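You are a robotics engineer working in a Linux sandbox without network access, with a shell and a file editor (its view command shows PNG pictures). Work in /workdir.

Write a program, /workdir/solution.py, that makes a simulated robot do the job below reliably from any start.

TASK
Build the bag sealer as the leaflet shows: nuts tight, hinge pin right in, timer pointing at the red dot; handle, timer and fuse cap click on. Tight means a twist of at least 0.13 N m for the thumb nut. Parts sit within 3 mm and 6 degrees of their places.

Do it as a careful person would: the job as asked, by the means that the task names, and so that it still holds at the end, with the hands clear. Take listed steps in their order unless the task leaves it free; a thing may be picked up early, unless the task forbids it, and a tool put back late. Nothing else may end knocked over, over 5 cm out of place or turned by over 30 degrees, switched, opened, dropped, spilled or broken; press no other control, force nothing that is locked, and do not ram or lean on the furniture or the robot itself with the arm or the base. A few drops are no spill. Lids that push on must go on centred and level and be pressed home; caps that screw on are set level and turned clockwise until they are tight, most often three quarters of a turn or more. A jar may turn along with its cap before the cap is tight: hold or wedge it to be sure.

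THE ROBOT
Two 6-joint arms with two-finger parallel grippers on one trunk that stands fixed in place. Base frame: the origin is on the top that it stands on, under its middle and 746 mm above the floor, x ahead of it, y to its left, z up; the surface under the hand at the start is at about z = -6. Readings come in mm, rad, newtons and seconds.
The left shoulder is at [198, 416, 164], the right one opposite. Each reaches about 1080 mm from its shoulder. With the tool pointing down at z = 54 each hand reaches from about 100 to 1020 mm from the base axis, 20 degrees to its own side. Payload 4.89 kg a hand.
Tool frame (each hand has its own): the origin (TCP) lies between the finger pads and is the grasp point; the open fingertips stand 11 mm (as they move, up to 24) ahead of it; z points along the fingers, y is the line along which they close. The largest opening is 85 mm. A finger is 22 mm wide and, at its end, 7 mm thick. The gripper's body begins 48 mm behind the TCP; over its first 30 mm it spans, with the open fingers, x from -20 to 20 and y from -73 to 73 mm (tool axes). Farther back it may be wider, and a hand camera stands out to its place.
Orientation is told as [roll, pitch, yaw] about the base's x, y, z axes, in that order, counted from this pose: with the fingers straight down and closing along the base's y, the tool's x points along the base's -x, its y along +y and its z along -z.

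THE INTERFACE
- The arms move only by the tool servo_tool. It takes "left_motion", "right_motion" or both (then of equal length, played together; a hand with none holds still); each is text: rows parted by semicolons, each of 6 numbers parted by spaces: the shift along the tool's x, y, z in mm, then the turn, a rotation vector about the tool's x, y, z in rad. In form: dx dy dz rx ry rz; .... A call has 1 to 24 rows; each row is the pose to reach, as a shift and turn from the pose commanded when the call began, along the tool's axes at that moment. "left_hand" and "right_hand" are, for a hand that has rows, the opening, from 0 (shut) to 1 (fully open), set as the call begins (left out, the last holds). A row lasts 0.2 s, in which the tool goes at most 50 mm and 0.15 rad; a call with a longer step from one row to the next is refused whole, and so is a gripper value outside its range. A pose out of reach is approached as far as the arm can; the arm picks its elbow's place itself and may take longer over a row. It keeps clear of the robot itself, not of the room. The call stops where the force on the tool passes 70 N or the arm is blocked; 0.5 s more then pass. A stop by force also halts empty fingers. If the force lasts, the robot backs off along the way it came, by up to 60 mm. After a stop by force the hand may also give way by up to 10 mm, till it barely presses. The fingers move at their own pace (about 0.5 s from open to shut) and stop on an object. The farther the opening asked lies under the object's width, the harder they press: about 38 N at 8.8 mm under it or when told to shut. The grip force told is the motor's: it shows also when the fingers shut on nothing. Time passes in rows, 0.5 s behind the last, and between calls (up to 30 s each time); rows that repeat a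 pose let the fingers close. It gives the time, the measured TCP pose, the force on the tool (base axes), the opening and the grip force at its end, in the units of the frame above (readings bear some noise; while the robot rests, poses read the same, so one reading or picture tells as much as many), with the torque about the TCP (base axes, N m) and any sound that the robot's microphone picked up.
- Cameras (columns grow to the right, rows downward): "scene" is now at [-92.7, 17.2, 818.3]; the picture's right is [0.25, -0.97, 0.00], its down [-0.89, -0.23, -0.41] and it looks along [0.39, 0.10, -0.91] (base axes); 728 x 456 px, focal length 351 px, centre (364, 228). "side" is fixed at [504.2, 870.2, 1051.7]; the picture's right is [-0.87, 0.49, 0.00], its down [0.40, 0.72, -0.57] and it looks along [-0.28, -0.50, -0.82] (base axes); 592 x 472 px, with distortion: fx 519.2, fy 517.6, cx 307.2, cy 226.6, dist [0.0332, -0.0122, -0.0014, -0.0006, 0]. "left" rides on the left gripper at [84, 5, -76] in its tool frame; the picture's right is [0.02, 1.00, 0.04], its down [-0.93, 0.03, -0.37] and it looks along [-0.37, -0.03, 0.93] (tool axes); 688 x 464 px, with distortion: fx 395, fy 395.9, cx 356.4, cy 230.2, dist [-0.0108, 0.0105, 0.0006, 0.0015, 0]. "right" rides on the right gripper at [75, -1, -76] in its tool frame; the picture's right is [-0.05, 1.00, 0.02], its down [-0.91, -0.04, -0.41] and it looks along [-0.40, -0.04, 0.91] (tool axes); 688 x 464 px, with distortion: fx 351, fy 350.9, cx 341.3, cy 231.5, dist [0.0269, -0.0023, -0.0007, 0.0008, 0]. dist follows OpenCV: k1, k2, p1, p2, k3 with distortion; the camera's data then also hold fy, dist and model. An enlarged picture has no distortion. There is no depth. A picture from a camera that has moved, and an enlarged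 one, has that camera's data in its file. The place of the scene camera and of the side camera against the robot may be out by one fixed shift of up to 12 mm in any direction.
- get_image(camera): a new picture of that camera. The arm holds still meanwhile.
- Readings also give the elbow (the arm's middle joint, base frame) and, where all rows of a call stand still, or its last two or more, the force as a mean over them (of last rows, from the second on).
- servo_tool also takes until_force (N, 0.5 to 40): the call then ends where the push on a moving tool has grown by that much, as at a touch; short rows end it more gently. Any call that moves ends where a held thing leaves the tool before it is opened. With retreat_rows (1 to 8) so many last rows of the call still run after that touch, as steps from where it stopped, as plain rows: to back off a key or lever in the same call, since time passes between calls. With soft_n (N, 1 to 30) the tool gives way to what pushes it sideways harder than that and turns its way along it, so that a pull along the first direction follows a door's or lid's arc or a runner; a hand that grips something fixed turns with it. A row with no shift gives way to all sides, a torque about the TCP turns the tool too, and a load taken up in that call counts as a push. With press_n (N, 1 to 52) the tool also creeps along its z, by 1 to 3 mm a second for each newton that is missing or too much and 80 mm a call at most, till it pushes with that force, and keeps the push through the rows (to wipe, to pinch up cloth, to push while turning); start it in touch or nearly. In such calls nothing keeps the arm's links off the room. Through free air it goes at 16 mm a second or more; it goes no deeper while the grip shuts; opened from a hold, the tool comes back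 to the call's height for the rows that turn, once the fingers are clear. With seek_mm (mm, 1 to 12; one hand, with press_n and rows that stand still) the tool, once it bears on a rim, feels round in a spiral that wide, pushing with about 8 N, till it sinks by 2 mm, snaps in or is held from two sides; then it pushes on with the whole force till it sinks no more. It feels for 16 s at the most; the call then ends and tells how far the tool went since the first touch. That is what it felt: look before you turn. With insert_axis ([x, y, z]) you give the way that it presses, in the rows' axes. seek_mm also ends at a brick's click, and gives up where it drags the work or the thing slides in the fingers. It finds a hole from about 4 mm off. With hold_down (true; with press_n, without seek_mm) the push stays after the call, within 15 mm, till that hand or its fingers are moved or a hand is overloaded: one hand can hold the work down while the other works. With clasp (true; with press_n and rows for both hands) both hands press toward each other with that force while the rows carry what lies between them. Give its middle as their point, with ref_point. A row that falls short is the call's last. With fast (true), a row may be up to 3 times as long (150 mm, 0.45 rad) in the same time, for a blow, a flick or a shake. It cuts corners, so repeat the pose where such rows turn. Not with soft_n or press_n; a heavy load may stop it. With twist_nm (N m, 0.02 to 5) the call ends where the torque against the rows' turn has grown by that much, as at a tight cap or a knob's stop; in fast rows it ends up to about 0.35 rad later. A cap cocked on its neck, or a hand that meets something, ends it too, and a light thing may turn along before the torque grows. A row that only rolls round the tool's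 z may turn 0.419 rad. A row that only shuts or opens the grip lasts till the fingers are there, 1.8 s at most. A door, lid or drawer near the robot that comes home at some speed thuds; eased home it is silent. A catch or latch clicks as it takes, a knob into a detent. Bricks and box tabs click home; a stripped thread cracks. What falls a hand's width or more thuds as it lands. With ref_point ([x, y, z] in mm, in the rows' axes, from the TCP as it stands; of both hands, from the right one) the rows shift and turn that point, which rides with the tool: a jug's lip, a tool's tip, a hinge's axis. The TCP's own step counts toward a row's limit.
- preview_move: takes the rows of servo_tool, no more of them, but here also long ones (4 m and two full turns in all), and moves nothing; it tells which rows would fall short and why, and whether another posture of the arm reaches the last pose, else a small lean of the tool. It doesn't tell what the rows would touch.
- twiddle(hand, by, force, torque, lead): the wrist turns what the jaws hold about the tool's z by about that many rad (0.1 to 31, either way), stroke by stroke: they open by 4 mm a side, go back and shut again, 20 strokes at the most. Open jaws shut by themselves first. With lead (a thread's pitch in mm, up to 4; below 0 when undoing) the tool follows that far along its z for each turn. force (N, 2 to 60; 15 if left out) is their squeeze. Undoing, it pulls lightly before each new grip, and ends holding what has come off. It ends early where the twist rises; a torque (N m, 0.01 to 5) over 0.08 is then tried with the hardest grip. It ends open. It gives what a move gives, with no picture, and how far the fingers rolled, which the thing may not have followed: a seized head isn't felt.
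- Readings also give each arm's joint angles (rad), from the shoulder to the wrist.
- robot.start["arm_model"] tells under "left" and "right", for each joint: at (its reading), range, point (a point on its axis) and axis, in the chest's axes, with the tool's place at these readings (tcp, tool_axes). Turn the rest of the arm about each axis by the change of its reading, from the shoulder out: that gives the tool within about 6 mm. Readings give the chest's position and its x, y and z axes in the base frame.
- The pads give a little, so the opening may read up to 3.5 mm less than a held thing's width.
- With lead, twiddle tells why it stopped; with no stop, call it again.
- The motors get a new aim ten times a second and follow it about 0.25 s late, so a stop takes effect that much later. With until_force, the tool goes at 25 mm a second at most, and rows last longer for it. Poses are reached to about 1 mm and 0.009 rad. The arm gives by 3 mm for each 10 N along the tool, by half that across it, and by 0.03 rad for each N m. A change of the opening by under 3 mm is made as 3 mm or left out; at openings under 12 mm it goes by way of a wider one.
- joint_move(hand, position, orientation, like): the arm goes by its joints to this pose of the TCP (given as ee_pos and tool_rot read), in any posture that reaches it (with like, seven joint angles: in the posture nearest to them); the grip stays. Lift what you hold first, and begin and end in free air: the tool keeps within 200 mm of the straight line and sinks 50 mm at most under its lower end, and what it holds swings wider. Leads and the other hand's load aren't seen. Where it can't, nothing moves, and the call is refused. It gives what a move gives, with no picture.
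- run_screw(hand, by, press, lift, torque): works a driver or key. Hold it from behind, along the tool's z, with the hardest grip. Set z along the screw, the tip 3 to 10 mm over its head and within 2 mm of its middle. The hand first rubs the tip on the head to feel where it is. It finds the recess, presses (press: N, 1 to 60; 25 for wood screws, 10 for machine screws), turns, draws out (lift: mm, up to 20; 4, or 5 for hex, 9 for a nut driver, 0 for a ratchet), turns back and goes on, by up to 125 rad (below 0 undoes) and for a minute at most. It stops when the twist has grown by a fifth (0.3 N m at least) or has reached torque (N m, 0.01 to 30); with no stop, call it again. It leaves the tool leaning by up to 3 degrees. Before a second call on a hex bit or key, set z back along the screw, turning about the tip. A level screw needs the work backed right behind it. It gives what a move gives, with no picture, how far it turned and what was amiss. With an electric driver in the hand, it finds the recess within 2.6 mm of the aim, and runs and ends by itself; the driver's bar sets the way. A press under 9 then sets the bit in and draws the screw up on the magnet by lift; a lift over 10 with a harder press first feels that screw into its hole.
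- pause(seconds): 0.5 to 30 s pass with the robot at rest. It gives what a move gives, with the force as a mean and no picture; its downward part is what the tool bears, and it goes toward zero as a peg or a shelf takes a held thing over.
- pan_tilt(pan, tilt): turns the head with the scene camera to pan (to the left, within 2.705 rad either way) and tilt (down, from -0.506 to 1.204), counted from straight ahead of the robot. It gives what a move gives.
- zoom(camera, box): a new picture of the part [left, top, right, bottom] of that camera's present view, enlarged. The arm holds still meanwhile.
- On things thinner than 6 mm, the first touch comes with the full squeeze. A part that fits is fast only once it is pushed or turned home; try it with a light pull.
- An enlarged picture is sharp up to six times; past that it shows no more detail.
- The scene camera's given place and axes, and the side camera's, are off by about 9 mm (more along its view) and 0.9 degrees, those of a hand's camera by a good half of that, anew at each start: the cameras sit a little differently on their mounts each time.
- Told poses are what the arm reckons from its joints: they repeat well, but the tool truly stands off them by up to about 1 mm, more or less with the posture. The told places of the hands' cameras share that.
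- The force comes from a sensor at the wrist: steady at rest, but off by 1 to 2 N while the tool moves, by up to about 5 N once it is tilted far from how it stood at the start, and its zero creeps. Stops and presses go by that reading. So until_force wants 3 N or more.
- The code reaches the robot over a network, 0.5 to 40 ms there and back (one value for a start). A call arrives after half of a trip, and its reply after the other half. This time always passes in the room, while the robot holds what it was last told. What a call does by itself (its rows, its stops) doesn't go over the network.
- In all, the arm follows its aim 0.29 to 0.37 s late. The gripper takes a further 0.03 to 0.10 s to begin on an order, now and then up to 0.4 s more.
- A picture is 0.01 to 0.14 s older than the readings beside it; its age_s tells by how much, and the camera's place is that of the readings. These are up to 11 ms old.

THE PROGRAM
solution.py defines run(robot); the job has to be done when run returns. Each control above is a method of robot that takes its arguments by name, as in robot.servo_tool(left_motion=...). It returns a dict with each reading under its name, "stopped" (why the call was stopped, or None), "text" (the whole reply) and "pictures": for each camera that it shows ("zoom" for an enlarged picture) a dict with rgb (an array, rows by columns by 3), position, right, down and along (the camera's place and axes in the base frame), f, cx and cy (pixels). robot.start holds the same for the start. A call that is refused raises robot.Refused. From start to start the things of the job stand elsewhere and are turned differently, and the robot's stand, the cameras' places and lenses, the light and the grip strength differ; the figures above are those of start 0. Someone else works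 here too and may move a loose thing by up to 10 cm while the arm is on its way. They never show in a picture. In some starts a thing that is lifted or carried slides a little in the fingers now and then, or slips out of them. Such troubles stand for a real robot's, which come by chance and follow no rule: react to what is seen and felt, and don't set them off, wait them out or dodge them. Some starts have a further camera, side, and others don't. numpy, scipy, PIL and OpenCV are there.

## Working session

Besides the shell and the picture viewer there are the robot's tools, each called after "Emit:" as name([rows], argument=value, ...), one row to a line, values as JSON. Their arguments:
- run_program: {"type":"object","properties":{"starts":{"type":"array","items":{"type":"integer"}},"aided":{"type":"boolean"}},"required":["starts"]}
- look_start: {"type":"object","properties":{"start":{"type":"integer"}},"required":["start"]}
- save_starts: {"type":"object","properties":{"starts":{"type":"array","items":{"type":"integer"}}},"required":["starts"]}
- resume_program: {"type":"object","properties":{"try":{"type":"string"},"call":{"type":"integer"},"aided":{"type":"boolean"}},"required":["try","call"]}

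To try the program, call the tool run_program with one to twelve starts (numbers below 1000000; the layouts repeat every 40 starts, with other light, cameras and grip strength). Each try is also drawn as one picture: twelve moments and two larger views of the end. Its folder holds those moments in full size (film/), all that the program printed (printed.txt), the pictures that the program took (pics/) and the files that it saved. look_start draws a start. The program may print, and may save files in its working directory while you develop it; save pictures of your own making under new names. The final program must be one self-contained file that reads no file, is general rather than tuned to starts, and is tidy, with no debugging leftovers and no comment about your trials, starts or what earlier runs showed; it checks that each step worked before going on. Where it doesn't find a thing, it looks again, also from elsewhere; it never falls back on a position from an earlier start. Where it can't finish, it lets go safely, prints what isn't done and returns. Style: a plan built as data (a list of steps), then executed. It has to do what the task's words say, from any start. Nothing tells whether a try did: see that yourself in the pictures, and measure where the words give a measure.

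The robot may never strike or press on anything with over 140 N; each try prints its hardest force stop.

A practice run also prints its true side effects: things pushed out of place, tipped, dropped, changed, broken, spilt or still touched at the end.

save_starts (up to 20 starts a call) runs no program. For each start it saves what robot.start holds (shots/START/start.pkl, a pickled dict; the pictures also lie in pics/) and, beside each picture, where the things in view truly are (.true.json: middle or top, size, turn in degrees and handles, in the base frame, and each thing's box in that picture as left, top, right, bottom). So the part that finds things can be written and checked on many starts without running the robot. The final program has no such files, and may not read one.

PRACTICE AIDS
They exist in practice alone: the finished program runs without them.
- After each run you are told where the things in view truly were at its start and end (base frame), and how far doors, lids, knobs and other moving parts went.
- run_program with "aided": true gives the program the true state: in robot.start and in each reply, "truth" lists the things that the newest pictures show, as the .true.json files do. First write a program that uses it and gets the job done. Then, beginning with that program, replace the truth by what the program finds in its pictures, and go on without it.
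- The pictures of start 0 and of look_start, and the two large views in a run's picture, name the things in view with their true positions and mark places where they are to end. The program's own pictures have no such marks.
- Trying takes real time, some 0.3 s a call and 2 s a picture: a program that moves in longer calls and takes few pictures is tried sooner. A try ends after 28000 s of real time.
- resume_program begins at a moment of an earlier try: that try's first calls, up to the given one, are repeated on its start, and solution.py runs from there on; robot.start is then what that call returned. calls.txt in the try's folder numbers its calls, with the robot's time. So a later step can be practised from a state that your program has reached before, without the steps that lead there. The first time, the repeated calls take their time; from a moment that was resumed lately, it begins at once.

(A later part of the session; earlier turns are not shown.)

Emit:
run_program(starts=[310,436,441,442,444,445,446,448,451,452,457,459])

```text
start 310: the program ran to its end; ended at 1858 s after 991 calls; force stops 0; side effects: none; picture: runs/022_start310/film.png
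truly, at the start (base frame, mm): sealer body middle [310.0, 104.0, 48.0], turned 156.0 degrees; insulating bar middle [248.0, -84.0, 21.0], turned 168.0 degrees; heating strip middle [353.0, 296.0, 18.0], turned -3.0 degrees; non-stick cover middle [232.0, -158.0, 18.0], turned -12.0 degrees; clamp strip middle [377.0, 378.0, 19.0], turned -13.0 degrees; clamp strip middle [363.0, 336.0, 19.0], turned -9.0 degrees; ceramic fuse middle [387.0, 414.0, 23.0], turned 66.0 degrees; pressure arm middle [148.0, -239.0, 29.0], turned 1.0 degrees; hinge pin middle [504.0, 374.0, 15.0], turned -107.0 degrees; thumb nut middle [196.0, 408.0, 5.0], turned -146.0 degrees; thumb nut middle [299.0, 520.0, 14.0], turned 159.0 degrees; thumb nut middle [318.0, 445.0, 14.0], turned -66.0 degrees; thumb nut middle [362.0, 494.0, 14.0], turned -158.0 degrees; fuse cap middle [296.0, 466.0, 20.0], turned 127.0 degrees; timer knob middle [443.0, 415.0, 17.0], turned 23.0 degrees; arm handle middle [428.0, 548.0, 15.0], turned 41.0 degrees
truly, at the end (base frame, mm): sealer body middle [309.0, 104.0, 48.0], turned 156.0 degrees; insulating bar middle [323.0, 77.0, 54.0], turned 156.0 degrees; heating strip middle [323.0, 77.0, 62.0], turned -24.0 degrees; non-stick cover middle [322.0, 77.0, 58.0], turned -24.0 degrees; clamp strip middle [314.0, 56.0, 59.0], turned -24.0 degrees; clamp strip middle [332.0, 99.0, 59.0], turned -23.0 degrees; ceramic fuse middle [436.0, 93.0, 70.0], turned -8.0 degrees; pressure arm middle [306.0, 85.0, 83.0], turned 156.0 degrees; hinge pin middle [196.0, 138.0, 82.0], turned 156.0 degrees; thumb nut middle [253.0, 82.0, 67.0], turned 13.0 degrees; thumb nut middle [374.0, 29.0, 67.0], turned -127.0 degrees; thumb nut middle [393.0, 72.0, 67.0], turned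 51.0 degrees; thumb nut middle [272.0, 125.0, 67.0], turned -79.0 degrees; fuse cap middle [436.0, 94.0, 77.0], turned 97.0 degrees; timer knob middle [345.0, 128.0, 64.0], turned 156.0 degrees; arm handle middle [402.0, 43.0, 108.0], turned -126.0 degrees
The bag sealer is built.

start 436: the program ran to its end; ended at 1738 s after 977 calls; force stops 0; side effects: none; picture: runs/022_start436/film.png
truly, at the start (base frame, mm): sealer body middle [335.0, -19.0, 45.0], turned -167.0 degrees; insulating bar middle [280.0, -201.0, 19.0], turned 168.0 degrees; heating strip middle [369.0, 223.0, 16.0], turned 179.0 degrees; non-stick cover middle [291.0, -267.0, 16.0], turned -10.0 degrees; clamp strip middle [370.0, 303.0, 16.0], turned -4.0 degrees; clamp strip middle [372.0, 258.0, 16.0], turned 174.0 degrees; ceramic fuse middle [364.0, 334.0, 21.0], turned 31.0 degrees; pressure arm middle [288.0, -406.0, 18.0], turned -13.0 degrees; hinge pin middle [500.0, 330.0, 12.0], turned -92.0 degrees; thumb nut middle [210.0, 395.0, 3.0], turned -132.0 degrees; thumb nut middle [297.0, 386.0, 11.0], turned -132.0 degrees; thumb nut middle [327.0, 358.0, 11.0], turned 164.0 degrees; thumb nut middle [362.0, 450.0, 3.0], turned 23.0 degrees; fuse cap middle [435.0, 395.0, 17.0], turned 40.0 degrees; timer knob middle [249.0, 424.0, 14.0], turned -77.0 degrees; arm handle middle [501.0, 199.0, 21.0], turned -53.0 degrees
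truly, at the end (base frame, mm): sealer body middle [335.0, -19.0, 45.0], turned -167.0 degrees; insulating bar middle [362.0, -31.0, 50.0], turned -166.0 degrees; heating strip middle [361.0, -31.0, 58.0], turned -167.0 degrees; non-stick cover middle [361.0, -32.0, 55.0], turned 13.0 degrees; clamp strip middle [367.0, -54.0, 55.0], turned 13.0 degrees; clamp strip middle [356.0, -9.0, 55.0], turned -167.0 degrees; ceramic fuse middle [441.0, 48.0, 66.0], turned 3.0 degrees; pressure arm middle [344.0, -36.0, 79.0], turned -167.0 degrees; hinge pin middle [227.0, -58.0, 78.0], turned -167.0 degrees; thumb nut middle [304.0, -69.0, 64.0], turned -151.0 degrees; thumb nut middle [293.0, -24.0, 64.0], turned 145.0 degrees; thumb nut middle [419.0, 6.0, 64.0], turned 136.0 degrees; thumb nut middle [430.0, -39.0, 64.0], turned -138.0 degrees; fuse cap middle [440.0, 48.0, 73.0], turned -34.0 degrees; timer knob middle [349.0, 22.0, 60.0], turned -167.0 degrees; arm handle middle [443.0, -13.0, 103.0], turned -35.0 degrees
thumb nut: the fingers closed to 6.5 mm, not to 16.2
thumb nut: it is no longer where it was seen
The bag sealer is built.

start 441: the program ran to its end; ended at 1842 s after 975 calls; force stops 0; side effects: none; picture: runs/022_start441/film.png
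truly, at the start (base frame, mm): sealer body middle [408.0, 97.0, 48.0], turned -138.0 degrees; insulating bar middle [316.0, -113.0, 20.0], turned 174.0 degrees; heating strip middle [423.0, 317.0, 17.0], turned 2.0 degrees; non-stick cover middle [314.0, -192.0, 17.0], turned -2.0 degrees; clamp strip middle [434.0, 410.0, 17.0], turned -1.0 degrees; clamp strip middle [429.0, 359.0, 17.0], turned 180.0 degrees; ceramic fuse middle [455.0, 443.0, 22.0], turned 121.0 degrees; pressure arm middle [233.0, -254.0, 28.0], turned -4.0 degrees; hinge pin middle [571.0, 420.0, 13.0], turned -98.0 degrees; thumb nut middle [303.0, 359.0, 12.0], turned 86.0 degrees; thumb nut middle [280.0, 510.0, 3.0], turned 10.0 degrees; thumb nut middle [362.0, 477.0, 12.0], turned -114.0 degrees; thumb nut middle [362.0, 522.0, 12.0], turned -60.0 degrees; fuse cap middle [446.0, 261.0, 8.0], turned -13.0 degrees; timer knob middle [500.0, 508.0, 15.0], turned -134.0 degrees; arm handle middle [615.0, 496.0, 22.0], turned 62.0 degrees
truly, at the end (base frame, mm): sealer body middle [407.0, 98.0, 48.0], turned -138.0 degrees; insulating bar middle [438.0, 100.0, 54.0], turned -138.0 degrees; heating strip middle [438.0, 100.0, 62.0], turned 42.0 degrees; non-stick cover middle [438.0, 100.0, 59.0], turned 42.0 degrees; clamp strip middle [455.0, 82.0, 59.0], turned 42.0 degrees; clamp strip middle [422.0, 118.0, 59.0], turned -138.0 degrees; ceramic fuse middle [472.0, 216.0, 71.0], turned 110.0 degrees; pressure arm middle [424.0, 86.0, 85.0], turned -138.0 degrees; hinge pin middle [326.0, 5.0, 83.0], turned -138.0 degrees; thumb nut middle [473.0, 165.0, 68.0], turned -8.0 degrees; thumb nut middle [370.0, 72.0, 68.0], turned 101.0 degrees; thumb nut middle [403.0, 35.0, 68.0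], turned 110.0 degrees; thumb nut middle [506.0, 128.0, 68.0], turned 122.0 degrees; fuse cap middle [471.0, 216.0, 79.0], turned 117.0 degrees; timer knob middle [399.0, 144.0, 65.0], turned -138.0 degrees; arm handle middle [506.0, 159.0, 111.0], turned 111.0 degrees
The bag sealer is built.

start 442: the program ran to its end; ended at 1949 s after 1026 calls; force stops 0; side effects: none; picture: runs/022_start442/film.png
truly, at the start (base frame, mm): sealer body middle [329.0, -196.0, 45.0], turned 22.0 degrees; insulating bar middle [373.0, -414.0, 18.0], turned -19.0 degrees; heating strip middle [375.0, 36.0, 14.0], turned -166.0 degrees; non-stick cover middle [347.0, -487.0, 14.0], turned -19.0 degrees; clamp strip middle [356.0, 123.0, 15.0], turned -159.0 degrees; clamp strip middle [366.0, 83.0, 15.0], turned 21.0 degrees; ceramic fuse middle [350.0, 163.0, 20.0], turned 97.0 degrees; pressure arm middle [255.0, -625.0, 6.0], turned 170.0 degrees; hinge pin middle [476.0, 188.0, 11.0], turned -77.0 degrees; thumb nut middle [250.0, 64.0, 10.0], turned -89.0 degrees; thumb nut middle [202.0, 247.0, 1.0], turned 84.0 degrees; thumb nut middle [289.0, 143.0, 10.0], turned -31.0 degrees; thumb nut middle [290.0, 206.0, 10.0], turned -163.0 degrees; fuse cap middle [497.0, 233.0, 16.0], turned 56.0 degrees; timer knob middle [495.0, 105.0, 13.0], turned -170.0 degrees; arm handle middle [509.0, 24.0, 11.0], turned 9.0 degrees
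truly, at the end (base frame, mm): sealer body middle [328.0, -195.0, 45.0], turned 23.0 degrees; insulating bar middle [299.0, -187.0, 51.0], turned 23.0 degrees; heating strip middle [299.0, -187.0, 59.0], turned -157.0 degrees; non-stick cover middle [298.0, -186.0, 55.0], turned 23.0 degrees; clamp strip middle [289.0, -165.0, 56.0], turned -157.0 degrees; clamp strip middle [308.0, -209.0, 56.0], turned 23.0 degrees; ceramic fuse middle [231.0, -282.0, 68.0], turned 84.0 degrees; pressure arm middle [317.0, -179.0, 81.0], turned 23.0 degrees; hinge pin middle [433.0, -136.0, 79.0], turned 22.0 degrees; thumb nut middle [245.0, -235.0, 65.0], turned 14.0 degrees; thumb nut middle [227.0, -190.0, 65.0], turned -50.0 degrees; thumb nut middle [351.0, -138.0, 65.0], turned 94.0 degrees; thumb nut middle [370.0, -183.0, 65.0], turned 4.0 degrees; fuse cap middle [230.0, -282.0, 75.0], turned 14.0 degrees; timer knob middle [320.0, -239.0, 61.0], turned 22.0 degrees; arm handle middle [218.0, -220.0, 106.0], turned -2.0 degrees
thumb nut: the fingers met something beside it
The bag sealer is built.

start 444: the program ran to its end; ended at 1745 s after 960 calls; force stops 0; side effects: none; picture: runs/022_start444/film.png
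truly, at the start (base frame, mm): sealer body middle [221.0, -85.0, 43.0], turned -123.0 degrees; insulating bar middle [285.0, -350.0, 16.0], turned 22.0 degrees; heating strip middle [273.0, 110.0, 13.0], turned 3.0 degrees; non-stick cover middle [313.0, -419.0, 13.0], turned 22.0 degrees; clamp strip middle [264.0, 199.0, 13.0], turned -166.0 degrees; clamp strip middle [269.0, 156.0, 13.0], turned 6.0 degrees; pressure arm middle [340.0, -499.0, 27.0], turned 22.0 degrees; hinge pin middle [388.0, 244.0, 9.0], turned -85.0 degrees; thumb nut middle [131.0, 220.0, 9.0], turned -91.0 degrees; thumb nut middle [123.0, 269.0, 9.0], turned 2.0 degrees; thumb nut middle [182.0, 257.0, 9.0], turned 73.0 degrees; thumb nut middle [223.0, 334.0, 0.0], turned 5.0 degrees; fuse cap middle [210.0, 282.0, 14.0], turned -34.0 degrees; timer knob middle [136.0, 142.0, 11.0], turned -10.0 degrees; arm handle middle [285.0, 310.0, 18.0], turned 112.0 degrees; leaflet middle [588.0, -55.0, 127.0], turned -82.0 degrees
truly, at the end (base frame, mm): sealer body middle [220.0, -85.0, 43.0], turned -123.0 degrees; insulating bar middle [248.0, -75.0, 48.0], turned 57.0 degrees; heating strip middle [249.0, -75.0, 56.0], turned 57.0 degrees; non-stick cover middle [249.0, -76.0, 53.0], turned 57.0 degrees; clamp strip middle [268.0, -88.0, 53.0], turned 57.0 degrees; clamp strip middle [229.0, -62.0, 53.0], turned -123.0 degrees; ceramic fuse middle [251.0, 38.0, 64.0], turned 27.0 degrees; pressure arm middle [238.0, -92.0, 77.0], turned -123.0 degrees; hinge pin middle [168.0, -190.0, 76.0], turned -123.0 degrees; thumb nut middle [264.0, -8.0, 61.0], turned -137.0 degrees; thumb nut middle [193.0, -118.0, 61.0], turned -56.0 degrees; thumb nut middle [232.0, -143.0, 61.0], turned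 44.0 degrees; thumb nut middle [304.0, -33.0, 61.0], turned -166.0 degrees; fuse cap middle [251.0, 38.0, 71.0], turned -27.0 degrees; timer knob middle [202.0, -45.0, 58.0], turned -123.0 degrees; arm handle middle [295.0, -6.0, 101.0], turned 120.0 degrees
thumb nut: the fingers closed to 6.8 mm, not to 16.4
thumb nut: it is no longer where it was seen
The bag sealer is built.

start 445: the program ran to its end; ended at 1801 s after 944 calls; force stops 0; side effects: none; picture: runs/022_start445/film.png
truly, at the start (base frame, mm): sealer body middle [288.0, 37.0, 49.0], turned 171.0 degrees; insulating bar middle [229.0, -117.0, 22.0], turned 13.0 degrees; heating strip middle [376.0, 281.0, 18.0], turned -178.0 degrees; non-stick cover middle [246.0, -192.0, 18.0], turned 13.0 degrees; clamp strip middle [372.0, 370.0, 19.0], turned 11.0 degrees; clamp strip middle [369.0, 325.0, 19.0], turned -175.0 degrees; ceramic fuse middle [386.0, 417.0, 24.0], turned -71.0 degrees; pressure arm middle [261.0, -277.0, 33.0], turned 13.0 degrees; hinge pin middle [496.0, 409.0, 15.0], turned -88.0 degrees; thumb nut middle [256.0, 331.0, 14.0], turned 179.0 degrees; thumb nut middle [211.0, 467.0, 9.0], turned -122.0 degrees; thumb nut middle [339.0, 399.0, 14.0], turned 76.0 degrees; thumb nut middle [385.0, 449.0, 14.0], turned -44.0 degrees; fuse cap middle [422.0, 422.0, 20.0], turned 150.0 degrees; timer knob middle [206.0, 418.0, 8.0], turned -33.0 degrees; arm handle middle [493.0, 484.0, 24.0], turned -165.0 degrees
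truly, at the end (base frame, mm): sealer body middle [288.0, 37.0, 49.0], turned 171.0 degrees; insulating bar middle [308.0, 14.0, 54.0], turned -9.0 degrees; heating strip middle [309.0, 14.0, 63.0], turned 171.0 degrees; non-stick cover middle [309.0, 14.0, 59.0], turned -9.0 degrees; clamp strip middle [305.0, -9.0, 60.0], turned -9.0 degrees; clamp strip middle [312.0, 38.0, 60.0], turned 171.0 degrees; ceramic fuse middle [416.0, 59.0, 71.0], turned -106.0 degrees; pressure arm middle [290.0, 16.0, 84.0], turned 170.0 degrees; hinge pin middle [168.0, 42.0, 83.0], turned 170.0 degrees; thumb nut middle [379.0, 27.0, 68.0], turned -141.0 degrees; thumb nut middle [246.0, 49.0, 68.0], turned 9.0 degrees; thumb nut middle [238.0, 1.0, 68.0], turned 81.0 degrees; thumb nut middle [371.0, -21.0, 68.0], turned -22.0 degrees; fuse cap middle [416.0, 59.0, 79.0], turned 69.0 degrees; timer knob middle [318.0, 70.0, 65.0], turned 171.0 degrees; arm handle middle [395.0, -2.0, 110.0], turned -138.0 degrees
The bag sealer is built.

start 446: the program ran to its end; ended at 1854 s after 1024 calls; force stops 0; side effects: none; picture: runs/022_start446/film.png
truly, at the start (base frame, mm): sealer body middle [343.0, -105.0, 42.0], turned -146.0 degrees; insulating bar middle [388.0, -361.0, 13.0], turned -174.0 degrees; heating strip middle [332.0, 121.0, 10.0], turned 32.0 degrees; non-stick cover middle [386.0, -437.0, 10.0], turned 6.0 degrees; clamp strip middle [314.0, 203.0, 10.0], turned 19.0 degrees; clamp strip middle [325.0, 170.0, 10.0], turned -160.0 degrees; ceramic fuse middle [296.0, 230.0, 15.0], turned -60.0 degrees; pressure arm middle [391.0, -525.0, 25.0], turned 6.0 degrees; hinge pin middle [430.0, 277.0, 7.0], turned -75.0 degrees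; thumb nut middle [196.0, 224.0, 6.0], turned 97.0 degrees; thumb nut middle [243.0, 340.0, -1.0], turned 12.0 degrees; thumb nut middle [340.0, 268.0, 6.0], turned 120.0 degrees; thumb nut middle [252.0, 294.0, 6.0], turned 169.0 degrees; fuse cap middle [144.0, 187.0, 3.0], turned -62.0 degrees; timer knob middle [136.0, 304.0, 4.0], turned 115.0 degrees; arm handle middle [514.0, 369.0, 7.0], turned 16.0 degrees
truly, at the end (base frame, mm): sealer body middle [342.0, -104.0, 42.0], turned -146.0 degrees; insulating bar middle [374.0, -107.0, 47.0], turned -146.0 degrees; heating strip middle [374.0, -107.0, 55.0], turned 34.0 degrees; non-stick cover middle [374.0, -107.0, 52.0], turned 34.0 degrees; clamp strip middle [388.0, -127.0, 52.0], turned 34.0 degrees; clamp strip middle [360.0, -86.0, 52.0], turned -146.0 degrees; ceramic fuse middle [296.0, 230.0, 15.0], turned -60.0 degrees; pressure arm middle [391.0, -525.0, 25.0], turned 6.0 degrees; hinge pin middle [430.0, 277.0, 7.0], turned -75.0 degrees; thumb nut middle [330.0, -166.0, 61.0], turned 162.0 degrees; thumb nut middle [444.0, -75.0, 64.0], turned -170.0 degrees; thumb nut middle [418.0, -48.0, 61.0], turned 164.0 degrees; thumb nut middle [303.0, -125.0, 61.0], turned -159.0 degrees; fuse cap middle [144.0, 187.0, 3.0], turned -62.0 degrees; timer knob middle [136.0, 304.0, 4.0], turned 116.0 degrees; arm handle middle [514.0, 369.0, 7.0], turned 16.0 degrees
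thumb nut: the fingers closed to 8.3 mm, not to 17.3
thumb nut: it is no longer where it was seen
thumb nut: it bears 9 mm short of its seat
thumb nut: it does not sit on its stud
thumb nut: it is no longer where it was seen
thumb nut: it is no longer where it was seen
thumb nut: it is no longer where it was seen
Not done: thumb nut, ceramic fuse, fuse cap, timer knob, pressure arm, hinge pin, arm handle

start 448: the program ran to its end; ended at 1927 s after 1023 calls; force stops 1, the hardest at 88 N; side effects: none; picture: runs/022_start448/film.png
truly, at the start (base frame, mm): sealer body middle [353.0, -52.0, 50.0], turned 168.0 degrees; insulating bar middle [278.0, -251.0, 22.0], turned 18.0 degrees; heating strip middle [372.0, 217.0, 19.0], turned 5.0 degrees; non-stick cover middle [302.0, -326.0, 19.0], turned 18.0 degrees; clamp strip middle [369.0, 306.0, 19.0], turned -170.0 degrees; clamp strip middle [372.0, 254.0, 19.0], turned 1.0 degrees; ceramic fuse middle [363.0, 344.0, 24.0], turned 39.0 degrees; pressure arm middle [347.0, -414.0, 30.0], turned -175.0 degrees; hinge pin middle [506.0, 332.0, 15.0], turned -92.0 degrees; thumb nut middle [239.0, 268.0, 14.0], turned 79.0 degrees; thumb nut middle [298.0, 407.0, 14.0], turned 41.0 degrees; thumb nut middle [321.0, 332.0, 14.0], turned -112.0 degrees; thumb nut middle [347.0, 369.0, 14.0], turned 2.0 degrees; fuse cap middle [199.0, 415.0, 9.0], turned -91.0 degrees; timer knob middle [518.0, 396.0, 17.0], turned -129.0 degrees; arm handle middle [510.0, 260.0, 24.0], turned -106.0 degrees
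truly, at the end (base frame, mm): sealer body middle [352.0, -52.0, 50.0], turned 168.0 degrees; insulating bar middle [373.0, -76.0, 56.0], turned -12.0 degrees; heating strip middle [373.0, -76.0, 64.0], turned -12.0 degrees; non-stick cover middle [373.0, -76.0, 61.0], turned -12.0 degrees; clamp strip middle [368.0, -101.0, 61.0], turned 168.0 degrees; clamp strip middle [377.0, -52.0, 61.0], turned -12.0 degrees; ceramic fuse middle [486.0, -35.0, 73.0], turned 56.0 degrees; pressure arm middle [90.0, 129.0, 9.0], turned -3.0 degrees; hinge pin middle [618.0, 329.0, 15.0], turned -44.0 degrees; thumb nut middle [445.0, -66.0, 70.0], turned -146.0 degrees; thumb nut middle [435.0, -114.0, 70.0], turned -158.0 degrees; thumb nut middle [300.0, -86.0, 70.0], turned 1.0 degrees; thumb nut middle [310.0, -38.0, 70.0], turned -148.0 degrees; fuse cap middle [485.0, -35.0, 81.0], turned 106.0 degrees; timer knob middle [384.0, -19.0, 67.0], turned 168.0 degrees; arm handle middle [673.0, 279.0, 24.0], turned -59.0 degrees
thumb nut: the fingers met something beside it
fuse cap: the left arm was stopped in row 7 (left hand): the force on the tool passed its limit at 88 N (the readings are from after the stop)
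fuse cap: it is no longer where it was seen
timer knob: it is no longer where it was seen
pressure arm: it has slipped out of the fingers
pressure arm: it has slipped out of the fingers
pressure arm: it has slipped out of the fingers
Not done: pressure arm, hinge pin, arm handle

start 451: the program ran to its end; ended at 1647 s after 983 calls; force stops 0; side effects: none; picture: runs/022_start451/film.png
truly, at the start (base frame, mm): sealer body middle [442.0, 88.0, 46.0], turned 101.0 degrees; insulating bar middle [319.0, -150.0, 18.0], turned 172.0 degrees; heating strip middle [371.0, 295.0, 17.0], turned -12.0 degrees; non-stick cover middle [301.0, -232.0, 17.0], turned 7.0 degrees; clamp strip middle [384.0, 379.0, 17.0], turned 4.0 degrees; clamp strip middle [381.0, 336.0, 17.0], turned 173.0 degrees; ceramic fuse middle [375.0, 407.0, 22.0], turned -60.0 degrees; pressure arm middle [383.0, -385.0, 13.0], turned -28.0 degrees; hinge pin middle [511.0, 398.0, 13.0], turned -96.0 degrees; thumb nut middle [276.0, 422.0, 12.0], turned -142.0 degrees; thumb nut middle [293.0, 508.0, 12.0], turned 78.0 degrees; thumb nut middle [336.0, 435.0, 12.0], turned -68.0 degrees; thumb nut middle [379.0, 478.0, 12.0], turned 148.0 degrees; fuse cap middle [428.0, 421.0, 18.0], turned 152.0 degrees; timer knob middle [514.0, 359.0, 15.0], turned -155.0 degrees; arm handle middle [530.0, 285.0, 22.0], turned -108.0 degrees
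truly, at the end (base frame, mm): sealer body middle [439.0, 89.0, 46.0], turned 101.0 degrees; insulating bar middle [426.0, 62.0, 52.0], turned 101.0 degrees; heating strip middle [426.0, 63.0, 59.0], turned -79.0 degrees; non-stick cover middle [425.0, 62.0, 56.0], turned 101.0 degrees; clamp strip middle [403.0, 58.0, 57.0], turned -79.0 degrees; clamp strip middle [448.0, 67.0, 57.0], turned 101.0 degrees; ceramic fuse middle [503.0, -20.0, 67.0], turned -118.0 degrees; pressure arm middle [422.0, 80.0, 80.0], turned 101.0 degrees; hinge pin middle [403.0, 199.0, 79.0], turned 101.0 degrees; thumb nut middle [390.0, 122.0, 65.0], turned -168.0 degrees; thumb nut middle [415.0, -6.0, 65.0], turned -51.0 degrees; thumb nut middle [461.0, 3.0, 65.0], turned -168.0 degrees; thumb nut middle [436.0, 131.0, 65.0], turned 32.0 degrees; fuse cap middle [502.0, -20.0, 75.0], turned 94.0 degrees; timer knob middle [479.0, 73.0, 62.0], turned 101.0 degrees; arm handle middle [441.0, -21.0, 105.0], turned -77.0 degrees
The bag sealer is built.

start 452: the program ran to its end; ended at 1877 s after 978 calls; force stops 0; side effects: none; picture: runs/022_start452/film.png
truly, at the start (base frame, mm): sealer body middle [340.0, -125.0, 43.0], turned -154.0 degrees; insulating bar middle [362.0, -291.0, 17.0], turned -157.0 degrees; heating strip middle [303.0, 154.0, 14.0], turned 179.0 degrees; non-stick cover middle [384.0, -353.0, 14.0], turned 14.0 degrees; clamp strip middle [296.0, 232.0, 14.0], turned -13.0 degrees; clamp strip middle [296.0, 197.0, 14.0], turned 171.0 degrees; ceramic fuse middle [293.0, 294.0, 19.0], turned 18.0 degrees; pressure arm middle [411.0, -517.0, 10.0], turned -142.0 degrees; hinge pin middle [414.0, 276.0, 10.0], turned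 -85.0 degrees; thumb nut middle [181.0, 233.0, 9.0], turned 64.0 degrees; thumb nut middle [239.0, 293.0, 9.0], turned -72.0 degrees; thumb nut middle [246.0, 372.0, 1.0], turned 74.0 degrees; fuse cap middle [111.0, 268.0, 7.0], turned -34.0 degrees; timer knob middle [428.0, 391.0, 4.0], turned 29.0 degrees; arm handle middle [404.0, 335.0, 19.0], turned 123.0 degrees; leaflet middle [627.0, -72.0, 128.0], turned -75.0 degrees
truly, at the end (base frame, mm): sealer body middle [339.0, -125.0, 43.0], turned -154.0 degrees; insulating bar middle [368.0, -132.0, 49.0], turned -154.0 degrees; heating strip middle [368.0, -132.0, 56.0], turned -154.0 degrees; non-stick cover middle [368.0, -131.0, 53.0], turned 26.0 degrees; clamp strip middle [378.0, -153.0, 54.0], turned 26.0 degrees; clamp strip middle [358.0, -111.0, 54.0], turned -154.0 degrees; ceramic fuse middle [429.0, -37.0, 65.0], turned 42.0 degrees; pressure arm middle [352.0, -140.0, 77.0], turned -154.0 degrees; hinge pin middle [242.0, -188.0, 76.0], turned -154.0 degrees; thumb nut middle [416.0, -83.0, 62.0], turned -40.0 degrees; thumb nut middle [299.0, -140.0, 62.0], turned -101.0 degrees; thumb nut middle [320.0, -181.0, 62.0], turned 156.0 degrees; thumb nut middle [437.0, -124.0, 62.0], turned 134.0 degrees; fuse cap middle [428.0, -37.0, 72.0], turned 176.0 degrees; timer knob middle [344.0, -83.0, 59.0], turned -154.0 degrees; arm handle middle [444.0, -96.0, 102.0], turned 62.0 degrees
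The bag sealer is built.

start 457: the program ran to its end; ended at 3052 s after 1715 calls; force stops 0; side effects: none; picture: runs/022_start457/film.png
truly, at the start (base frame, mm): sealer body middle [289.0, -4.0, 48.0], turned -47.0 degrees; insulating bar middle [340.0, -216.0, 21.0], turned -163.0 degrees; heating strip middle [307.0, 206.0, 18.0], turned 7.0 degrees; non-stick cover middle [356.0, -289.0, 18.0], turned 22.0 degrees; clamp strip middle [296.0, 293.0, 18.0], turned 172.0 degrees; clamp strip middle [303.0, 248.0, 18.0], turned -175.0 degrees; ceramic fuse middle [293.0, 324.0, 23.0], turned 68.0 degrees; pressure arm middle [408.0, -415.0, 20.0], turned 29.0 degrees; hinge pin middle [420.0, 329.0, 15.0], turned -86.0 degrees; thumb nut middle [190.0, 347.0, 14.0], turned 35.0 degrees; thumb nut middle [156.0, 375.0, 14.0], turned 145.0 degrees; thumb nut middle [223.0, 344.0, 14.0], turned 137.0 degrees; thumb nut middle [295.0, 405.0, 14.0], turned -96.0 degrees; fuse cap middle [168.0, 297.0, 19.0], turned 57.0 degrees; timer knob middle [434.0, 284.0, 17.0], turned 99.0 degrees; arm handle middle [256.0, 372.0, 23.0], turned -78.0 degrees
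truly, at the end (base frame, mm): sealer body middle [288.0, -5.0, 48.0], turned -46.0 degrees; heating strip middle [286.0, 24.0, 61.0], turned -46.0 degrees; non-stick cover middle [286.0, 25.0, 58.0], turned 134.0 degrees; clamp strip middle [302.0, 41.0, 58.0], turned 133.0 degrees; clamp strip middle [270.0, 9.0, 58.0], turned 134.0 degrees; ceramic fuse middle [293.0, 324.0, 23.0], turned 68.0 degrees; pressure arm middle [408.0, -415.0, 20.0], turned 29.0 degrees; hinge pin middle [420.0, 329.0, 15.0], turned -86.0 degrees; thumb nut middle [348.0, -7.0, 66.0], turned -98.0 degrees; thumb nut middle [156.0, 375.0, 14.0], turned 145.0 degrees; thumb nut middle [224.0, 56.0, 66.0], turned 123.0 degrees; thumb nut middle [314.0, -39.0, 66.0], turned 146.0 degrees; fuse cap middle [168.0, 297.0, 19.0], turned 57.0 degrees; timer knob middle [434.0, 284.0, 17.0], turned 99.0 degrees; arm handle middle [256.0, 372.0, 23.0], turned -78.0 degrees; arm board middle [360.0, -297.0, 14.0], turned -68.0 degrees
thumb nut: it was not found
thumb nut: it is no longer where it was seen
thumb nut: it was not found
thumb nut: it was not found
Not done: thumb nut, ceramic fuse, fuse cap, timer knob, pressure arm, hinge pin, arm handle

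start 459: the program ran to its end; ended at 1862 s after 955 calls; force stops 0; side effects: none; picture: runs/022_start459/film.png
truly, at the start (base frame, mm): sealer body middle [414.0, 21.0, 48.0], turned 158.0 degrees; insulating bar middle [282.0, -146.0, 20.0], turned 6.0 degrees; heating strip middle [421.0, 261.0, 17.0], turned -171.0 degrees; non-stick cover middle [291.0, -224.0, 16.0], turned 6.0 degrees; clamp strip middle [423.0, 346.0, 17.0], turned 17.0 degrees; clamp strip middle [420.0, 300.0, 17.0], turned 15.0 degrees; ceramic fuse middle [407.0, 380.0, 22.0], turned -76.0 degrees; pressure arm middle [307.0, -313.0, 28.0], turned 22.0 degrees; hinge pin middle [554.0, 375.0, 13.0], turned -93.0 degrees; thumb nut middle [265.0, 398.0, 7.0], turned -84.0 degrees; thumb nut middle [300.0, 453.0, 12.0], turned 123.0 degrees; thumb nut middle [333.0, 403.0, 12.0], turned 75.0 degrees; thumb nut middle [370.0, 460.0, 12.0], turned 10.0 degrees; fuse cap middle [555.0, 255.0, 18.0], turned -52.0 degrees; timer knob middle [540.0, 320.0, 15.0], turned -172.0 degrees; arm handle middle [458.0, 398.0, 22.0], turned -7.0 degrees
truly, at the end (base frame, mm): sealer body middle [413.0, 21.0, 48.0], turned 158.0 degrees; insulating bar middle [429.0, -6.0, 54.0], turned -22.0 degrees; heating strip middle [429.0, -6.0, 62.0], turned 158.0 degrees; non-stick cover middle [429.0, -6.0, 58.0], turned -22.0 degrees; clamp strip middle [420.0, -29.0, 59.0], turned -22.0 degrees; clamp strip middle [438.0, 16.0, 59.0], turned -22.0 degrees; ceramic fuse middle [547.0, 14.0, 70.0], turned -107.0 degrees; pressure arm middle [411.0, 1.0, 84.0], turned 158.0 degrees; hinge pin middle [295.0, 53.0, 83.0], turned 158.0 degrees; thumb nut middle [356.0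, -3.0, 68.0], turned -65.0 degrees; thumb nut middle [483.0, -55.0, 68.0], turned 179.0 degrees; thumb nut middle [502.0, -9.0, 68.0], turned 175.0 degrees; thumb nut middle [374.0, 43.0, 68.0], turned -28.0 degrees; fuse cap middle [547.0, 14.0, 79.0], turned -9.0 degrees; timer knob middle [451.0, 48.0, 64.0], turned 158.0 degrees; arm handle middle [512.0, -40.0, 110.0], turned -44.0 degrees
arm handle: it is no longer where it was seen
The bag sealer is built.
```

```bash
cd /workdir; f=runs/022_start446/log.txt; n=$(grep -n "it bears 9" $f | head -1 | cut -d: -f1); sed -n "$((n-50)),\$p" $f | grep -v "^hint\|rivals" | sed 's/ T=\[[^]]*\]//; s/stopped in row.*/STOP/' | cut -c1-150 | head -120
```

```text
   pic 291 left [301, 262, 450, 363]
   pic 292 left [0, 0, 688, 464]
  body left 0.622 388 [-0.17  0.76  0.09  0.    0.   -0.01]
  part 0.715 0.664 436 [-0.13 -0.05  5.14 -0.    0.   -0.09] 0.0
  misfit [ 0.23 -0.24 -0.05] [-0. -0.  0.]
======= 8 thumb nut t 1140.1 call 627 real 2015
  misfit [ -70.62 -468.41  -62.06] [ 80.78 -39.79   0.  ]
  misfit [ -70.62 -468.41  -62.06] [ 80.78 -39.79   0.  ]
choice thumb nut 33.406 left 26 (array([1.84, 0.  , 7.5 ]), array([0.87, 0.  , 0.5 ]))
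   #628 t=1150.5 servo hand=60.0 l n=16 p=[313.1,286.6,84.0] r=[-0.497,0.524,-1.372] F=[0.8,-0.6,-3.5] gap=60.1/0.1 
   pic 293 left [318, 176, 432, 254]
   #630 t=1152.1 servo l n=5 p=[250.7,302.8,65.5] r=[0.0,0.524,-1.374] F=[0.2,0.9,0.5] gap=60.1/0.0 
   pic 294 left [316, 243, 431, 320]
pick fit 0.864 0.836 0.806 253 [ 0.7  -0.12  1.8  -0.    0.01  0.18] z 9.938 sag 0.0
   #632 t=1153.6 servo hand=26.0 l n=1 p=[246.8,321.8,33.4] r=[0.0,0.524,-1.374] F=[0.3,0.7,-0.3] gap=25.9/0.1 
   #633 t=1154.6 servo l n=2 p=[246.7,321.8,33.4] r=[0.0,0.524,-1.374] F=[0.3,0.7,-0.4] gap=25.9/0.1 
   #634 t=1155.6 servo l n=2 p=[247.7,321.5,32.9] r=[0.0,0.524,-1.367] F=[0.0,0.3,-0.8] gap=25.9/0.0 
   #635 t=1156.6 servo l n=2 p=[247.5,321.5,32.8] r=[0.0,0.524,-1.367] F=[0.4,0.1,-0.6] gap=25.9/0.1 
   #636 t=1158.0 servo until_force=4.5 l n=4 p=[245.7,329.9,19.4] r=[0.0,0.524,-1.367] F=[0.2,1.2,-0.8] gap=25.9/0.1 
   #637 t=1159.4 servo hand=8.28 l n=3 p=[245.7,329.9,19.3] r=[0.0,0.524,-1.367] F=[0.2,1.4,-0.8] gap=17.3/34.2 
   #638 t=1161.5 servo until_force=9 l n=5 p=[245.9,329.8,55.3] r=[0.0,0.524,-1.367] F=[0.0,0.8,-1.1] gap=17.3/34.3 
   #639 t=1164.1 servo r n=8 p=[424.8,-552.8,297.9] r=[-0.003,0.0,1.705] F=[0.5,0.3,-0.2] gap=85.3/0.0 
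   #640 t=1169.5 servo l n=24 p=[455.0,24.4,183.6] r=[0.771,-0.532,0.443] F=[0.8,2.3,-0.2] gap=17.3/34.1 
   #641 t=1171.9 servo l n=9 p=[441.3,-107.1,105.1] r=[-0.011,-1.049,1.386] F=[1.4,2.8,1.1] gap=17.3/34.3 
   #642 t=1176.4 servo hand=85.0 r n=13 p=[584.7,-213.7,306.0] r=[0.002,-0.298,2.356] F=[-0.1,-0.1,0.7] gap=85.3/0.0 
   pic 295 right [290, 202, 404, 280]
   pic 296 right [288, 163, 540, 333]
  body right 0.74 524 [-0.01 -0.15  0.08  0.04 -0.02 -0.06]
   pic 297 left [278, 307, 479, 443]
   pic 298 left [0, 0, 688, 464]
  body left 0.603 173 [ 0.04 -0.01  0.26  0.    0.   -0.  ]
  part 0.707 0.635 224 [ 2.14 -0.7  -2.37 -0.08  0.01  0.1 ] 0.0
   #647 t=1178.2 servo l n=3 p=[441.2,-103.6,85.6] r=[-0.009,-1.047,1.386] F=[1.5,3.0,0.9] gap=17.3/34.8 
   pic 299 right [289, 189, 403, 266]
   pic 300 right [288, 164, 540, 334]
  body right 0.746 406 [-0.36  0.21 -0.09  0.06 -0.   -0.05]
   pic 301 left [273, 305, 480, 445]
   pic 302 left [0, 0, 688, 464]
  body left 0.598 169 [ 0.12 -0.27  0.34  0.    0.   -0.  ]
  part 0.691 0.612 226 [-0.05  0.   -0.19  0.01  0.    0.01] 0.0
   #652 t=1179.8 servo l n=2 p=[442.2,-103.9,85.7] r=[-0.009,-1.047,1.384] F=[1.3,2.7,0.9] gap=17.3/34.1 
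   #653 t=1180.8 servo l n=2 p=[441.1,-103.6,85.3] r=[-0.011,-1.048,1.386] F=[0.7,2.6,1.2] gap=17.3/34.3 
   #654 t=1181.8 servo l n=2 p=[441.1,-104.7,85.3] r=[-0.008,-1.047,1.384] F=[1.3,3.2,0.4] gap=17.3/34.6 
   #655 t=1182.8 servo l n=2 p=[441.5,-103.8,85.3] r=[-0.009,-1.047,1.386] F=[1.1,2.6,1.2] gap=17.3/34.4 
   #656 t=1184.5 servo until_force=5 l n=5 p=[441.5,-103.7,80.7] r=[-0.009,-1.047,1.384] F=[0.7,2.3,1.5] gap=17.3/34.5 STOP
STUCK thumb nut 9.258
   #657 t=1186.7 servo l n=8 p=[441.9,-103.9,80.2] r=[-0.012,-1.049,1.386] F=[2.2,3.0,3.1] gap=17.3/34.1 
   #658 t=1187.8 servo until_force=5 l n=2 p=[441.6,-103.8,80.1] r=[-0.009,-1.049,1.384] F=[1.2,3.2,1.7] gap=17.3/34.0 STOP
   #659 t=1189.5 servo until_force=9 l n=6 p=[441.7,-103.8,85.0] r=[-0.009,-1.047,1.384] F=[0.9,2.8,0.9] gap=17.3/34.1 
   #660 t=1190.3 servo l n=1 p=[441.8,-103.7,86.8] r=[-0.009,-1.047,1.384] F=[1.3,3.1,0.7] gap=17.3/34.1 
PRINT thumb nut: it bears 9 mm short of its seat
   #661 t=1191.5 servo l n=2 p=[441.4,-103.5,105.6] r=[-0.009,-1.047,1.384] F=[1.4,3.4,0.9] gap=17.3/34.1 
   #662 t=1194.5 servo hand=85.0 r n=2 p=[583.7,-214.1,306.0] r=[0.0,-0.298,2.356] F=[0.2,-0.1,-0.1] gap=85.3/0.1 
   pic 303 right [289, 202, 404, 279]
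   pic 304 right [287, 163, 540, 333]
  body right 0.765 470 [ 0.02 -0.3   0.48  0.04  0.01 -0.02]
   pic 305 left [273, 306, 480, 445]
   pic 306 left [0, 0, 688, 464]
  body left 0.565 164 [-0.13  0.03  0.34  0.    0.   -0.  ]
  poor 0.556 0.466 218
  part 0.634 0.579 192 [ 3.59 -0.84 -4.78 -0.01 -0.   -0.  ] 0.0
   #667 t=1198.5 servo l n=3 p=[441.8,-97.8,85.4] r=[-0.009,-1.047,1.384] F=[0.6,3.0,0.7] gap=17.3/34.1 
   pic 307 right [288, 187, 403, 265]
   pic 308 right [287, 163, 540, 333]
  body right 0.726 376 [-0.07 -0.05  0.09  0.06 -0.01 -0.05]
   pic 309 left [266, 304, 484, 451]
   pic 310 left [0, 0, 688, 464]
  body left 0.576 175 [ 0.18 -0.23  0.18  0.    0.   -0.01]
  part 0.621 0.578 190 [-0.49  0.29 -1.04  0.09  0.    0.05] 0.0
   #672 t=1200.1 servo l n=2 p=[441.8,-98.0,84.5] r=[-0.009,-1.047,1.384] F=[0.6,2.5,0.6] gap=17.3/34.1 
   #673 t=1201.1 servo l n=2 p=[442.0,-96.9,84.5] r=[-0.009,-1.049,1.384] F=[0.9,2.6,0.9] gap=17.3/33.9 
   #674 t=1202.1 servo l n=2 p=[442.1,-98.0,84.8] r=[-0.009,-1.047,1.384] F=[1.2,2.9,0.8] gap=17.3/34.2 
   #675 t=1203.1 servo l n=2 p=[442.0,-97.9,84.6] r=[-0.009,-1.049,1.384] F=[1.2,3.1,1.4] gap=17.3/34.1 
   #676 t=1204.1 servo l n=2 p=[442.3,-97.9,84.7] r=[-0.009,-1.049,1.384] F=[0.8,2.9,1.0] gap=17.3/34.3 
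   #677 t=1205.1 servo l n=2 p=[442.4,-97.6,84.8] r=[-0.009,-1.047,1.384] F=[0.9,2.2,1.7] gap=17.3/33.8 
   #678 t=1206.5 servo until_force=5 l n=4 p=[442.1,-97.7,78.9] r=[-0.01,-1.049,1.386] F=[1.1,3.7,3.3] gap=17.3/34.3 
SET IN thumb nut short 6.542 height 7.852
   #679 t=1207.7 servo hand=24.0 l n=3 p=[442.5,-97.7,77.9] r=[-0.01,-1.049,1.386] F=[0.6,2.7,1.2] gap=24.5/0.0 
   #680 t=1208.9 servo l n=3 p=[436.1,-126.4,94.8] r=[-0.009,-1.047,1.384] F=[1.3,3.1,0.9] gap=24.5/0.1 
   pic 311 right [288, 184, 403, 261]
   pic 312 right [287, 163, 540, 333]
  body right 0.742 457 [-0.46  0.56 -0.35  0.05 -0.01 -0.04]
   pic 313 left [292, 258, 454, 367]
   pic 314 left [0, 0, 688, 464]
  body left 0.62 192 [-0.28 -0.08  0.02  0.    0.   -0.01]
  poor 0.409 0.27 332
  part 0.409 0.27 332 [6.33 2.8  2.   0.01 0.11 0.04] 0.0
  misfit [ 3.16 -0.96  1.38] [ 0. -0. -0.]
   #685 t=1218.1 servo l n=21 p=[585.3,118.0,263.0] r=[0.002,0.001,2.386] F=[-0.2,-0.5,0.4] gap=24.5/0.2 
   #686 t=1220.9 servo hand=85.0 r n=11 p=[428.2,-87.0,169.3] r=[0.0,0.352,-3.141] F=[0.2,0.2,-0.3] gap=85.3/0.2 
   #687 t=1226.7 servo hand=85.0 l n=24 p=[440.6,58.7,195.6] r=[-0.497,-0.052,-0.515] F=[-0.3,-1.7,-0.1] gap=85.3/0.1 
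   #688 t=1229.8 servo hand=85.0 l n=13 p=[488.8,3.5,166.1] r=[0.005,-0.747,-1.968] F=[-1.3,-2.3,-0.9] gap=85.3/0.0 
   pic 315 left [302, 195, 417, 272]
   pic 316 left [75, 90, 462, 350]
  body left 0.691 1021 [-0.59  0.33  0.18 -0.02  0.01 -0.08]
   pic 317 right [290, 193, 405, 270]
   pic 318 right [131, 163, 577, 464]
  body right 0.81 323 [-0.12  0.27 -0.05  0.    0.   -0.01]
  poor 0.301 0.194 434
  part 0.614 0.268 91 [ 59.92   1.73 -12.17   5.78  50.82  -0.19] 0.0
  misfit [-43.28  31.54  35.64] [23.95 45.44  0.  ]
PRINT thumb nut: it does not sit on its stud
   #693 t=1238.3 servo l n=24 p=[450.0,393.0,266.7] r=[-0.114,-0.012,0.096] F=[-0.4,-1.0,0.6] gap=85.3/0.0 
   #694 t=1239.8 servo l n=4 p=[447.3,458.5,295.9] r=[-0.003,0.003,0.451] F=[-0.2,-0.8,0.6] gap=85.3/0.1 
   #695 t=1245.2 servo r n=24 p=[555.6,-302.9,221.4] r=[-0.164,0.026,1.188] F=[-0.2,0.7,-0.3] gap=85.3/0.1 
   #696 t=1249.8 servo r n=20 p=[554.7,-510.8,277.6] r=[0.002,0.0,-0.455] F=[-0.1,1.0,0.4] gap=85.3/0.1 
choice thumb nut 23.017 right 26 (array([-1.11, -3.84,  4.5 ]), array([-0.24, -0.83,  0.5 ]))
   #697 t=1263.2 servo hand=60.0 r n=22 p=[518.0,-29.5,200.3] r=[-0.503,0.152,0.127] F=[-0.1,-0.2,0.5] gap=60.1/0.1 
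   pic 319 right [282, 122, 397, 199]
   #699 t=1264.8 servo r n=5 p=[506.0,-90.0,173.0] r=[-0.004,0.145,0.127] F=[-0.1,0.9,0.5] gap=60.1/0.1 
   pic 320 right [287, 182, 402, 259]
pick fit 0.125 0.088 0.073 251 [ 0.93 -0.56 -1.    1.88 -7.79  0.92] z 108.402 sag 0.0
PRINT thumb nut: it is no longer where it was seen
   #701 t=1266.5 servo l n=4 p=[556.7,510.6,275.8] r=[-0.002,0.005,0.449] F=[-0.6,-1.0,-0.1] gap=85.3/0.1 
   #702 t=1268.7 servo r n=8 p=[428.7,-267.5,419.9] r=[0.003,-0.007,0.047] F=[0.4,0.9,0.2] gap=60.1/0.1 
   #703 t=1271.1 servo hand=85.0 r n=9 p=[341.9,-110.7,219.8] r=[-0.002,0.349,-0.003] F=[0.5,-0.5,1.6] gap=85.3/0.1 
   #704 t=1274.2 servo hand=85.0 r n=12 p=[305.6,-59.7,269.5] r=[-0.002,0.099,-0.983] F=[-0.2,-0.5,0.3] gap=85.3/0.1 
   pic 321 right 
find_body right 0.627 785
follow body [ 0.25  0.21 -0.21  0.    0.   -0.09]
```

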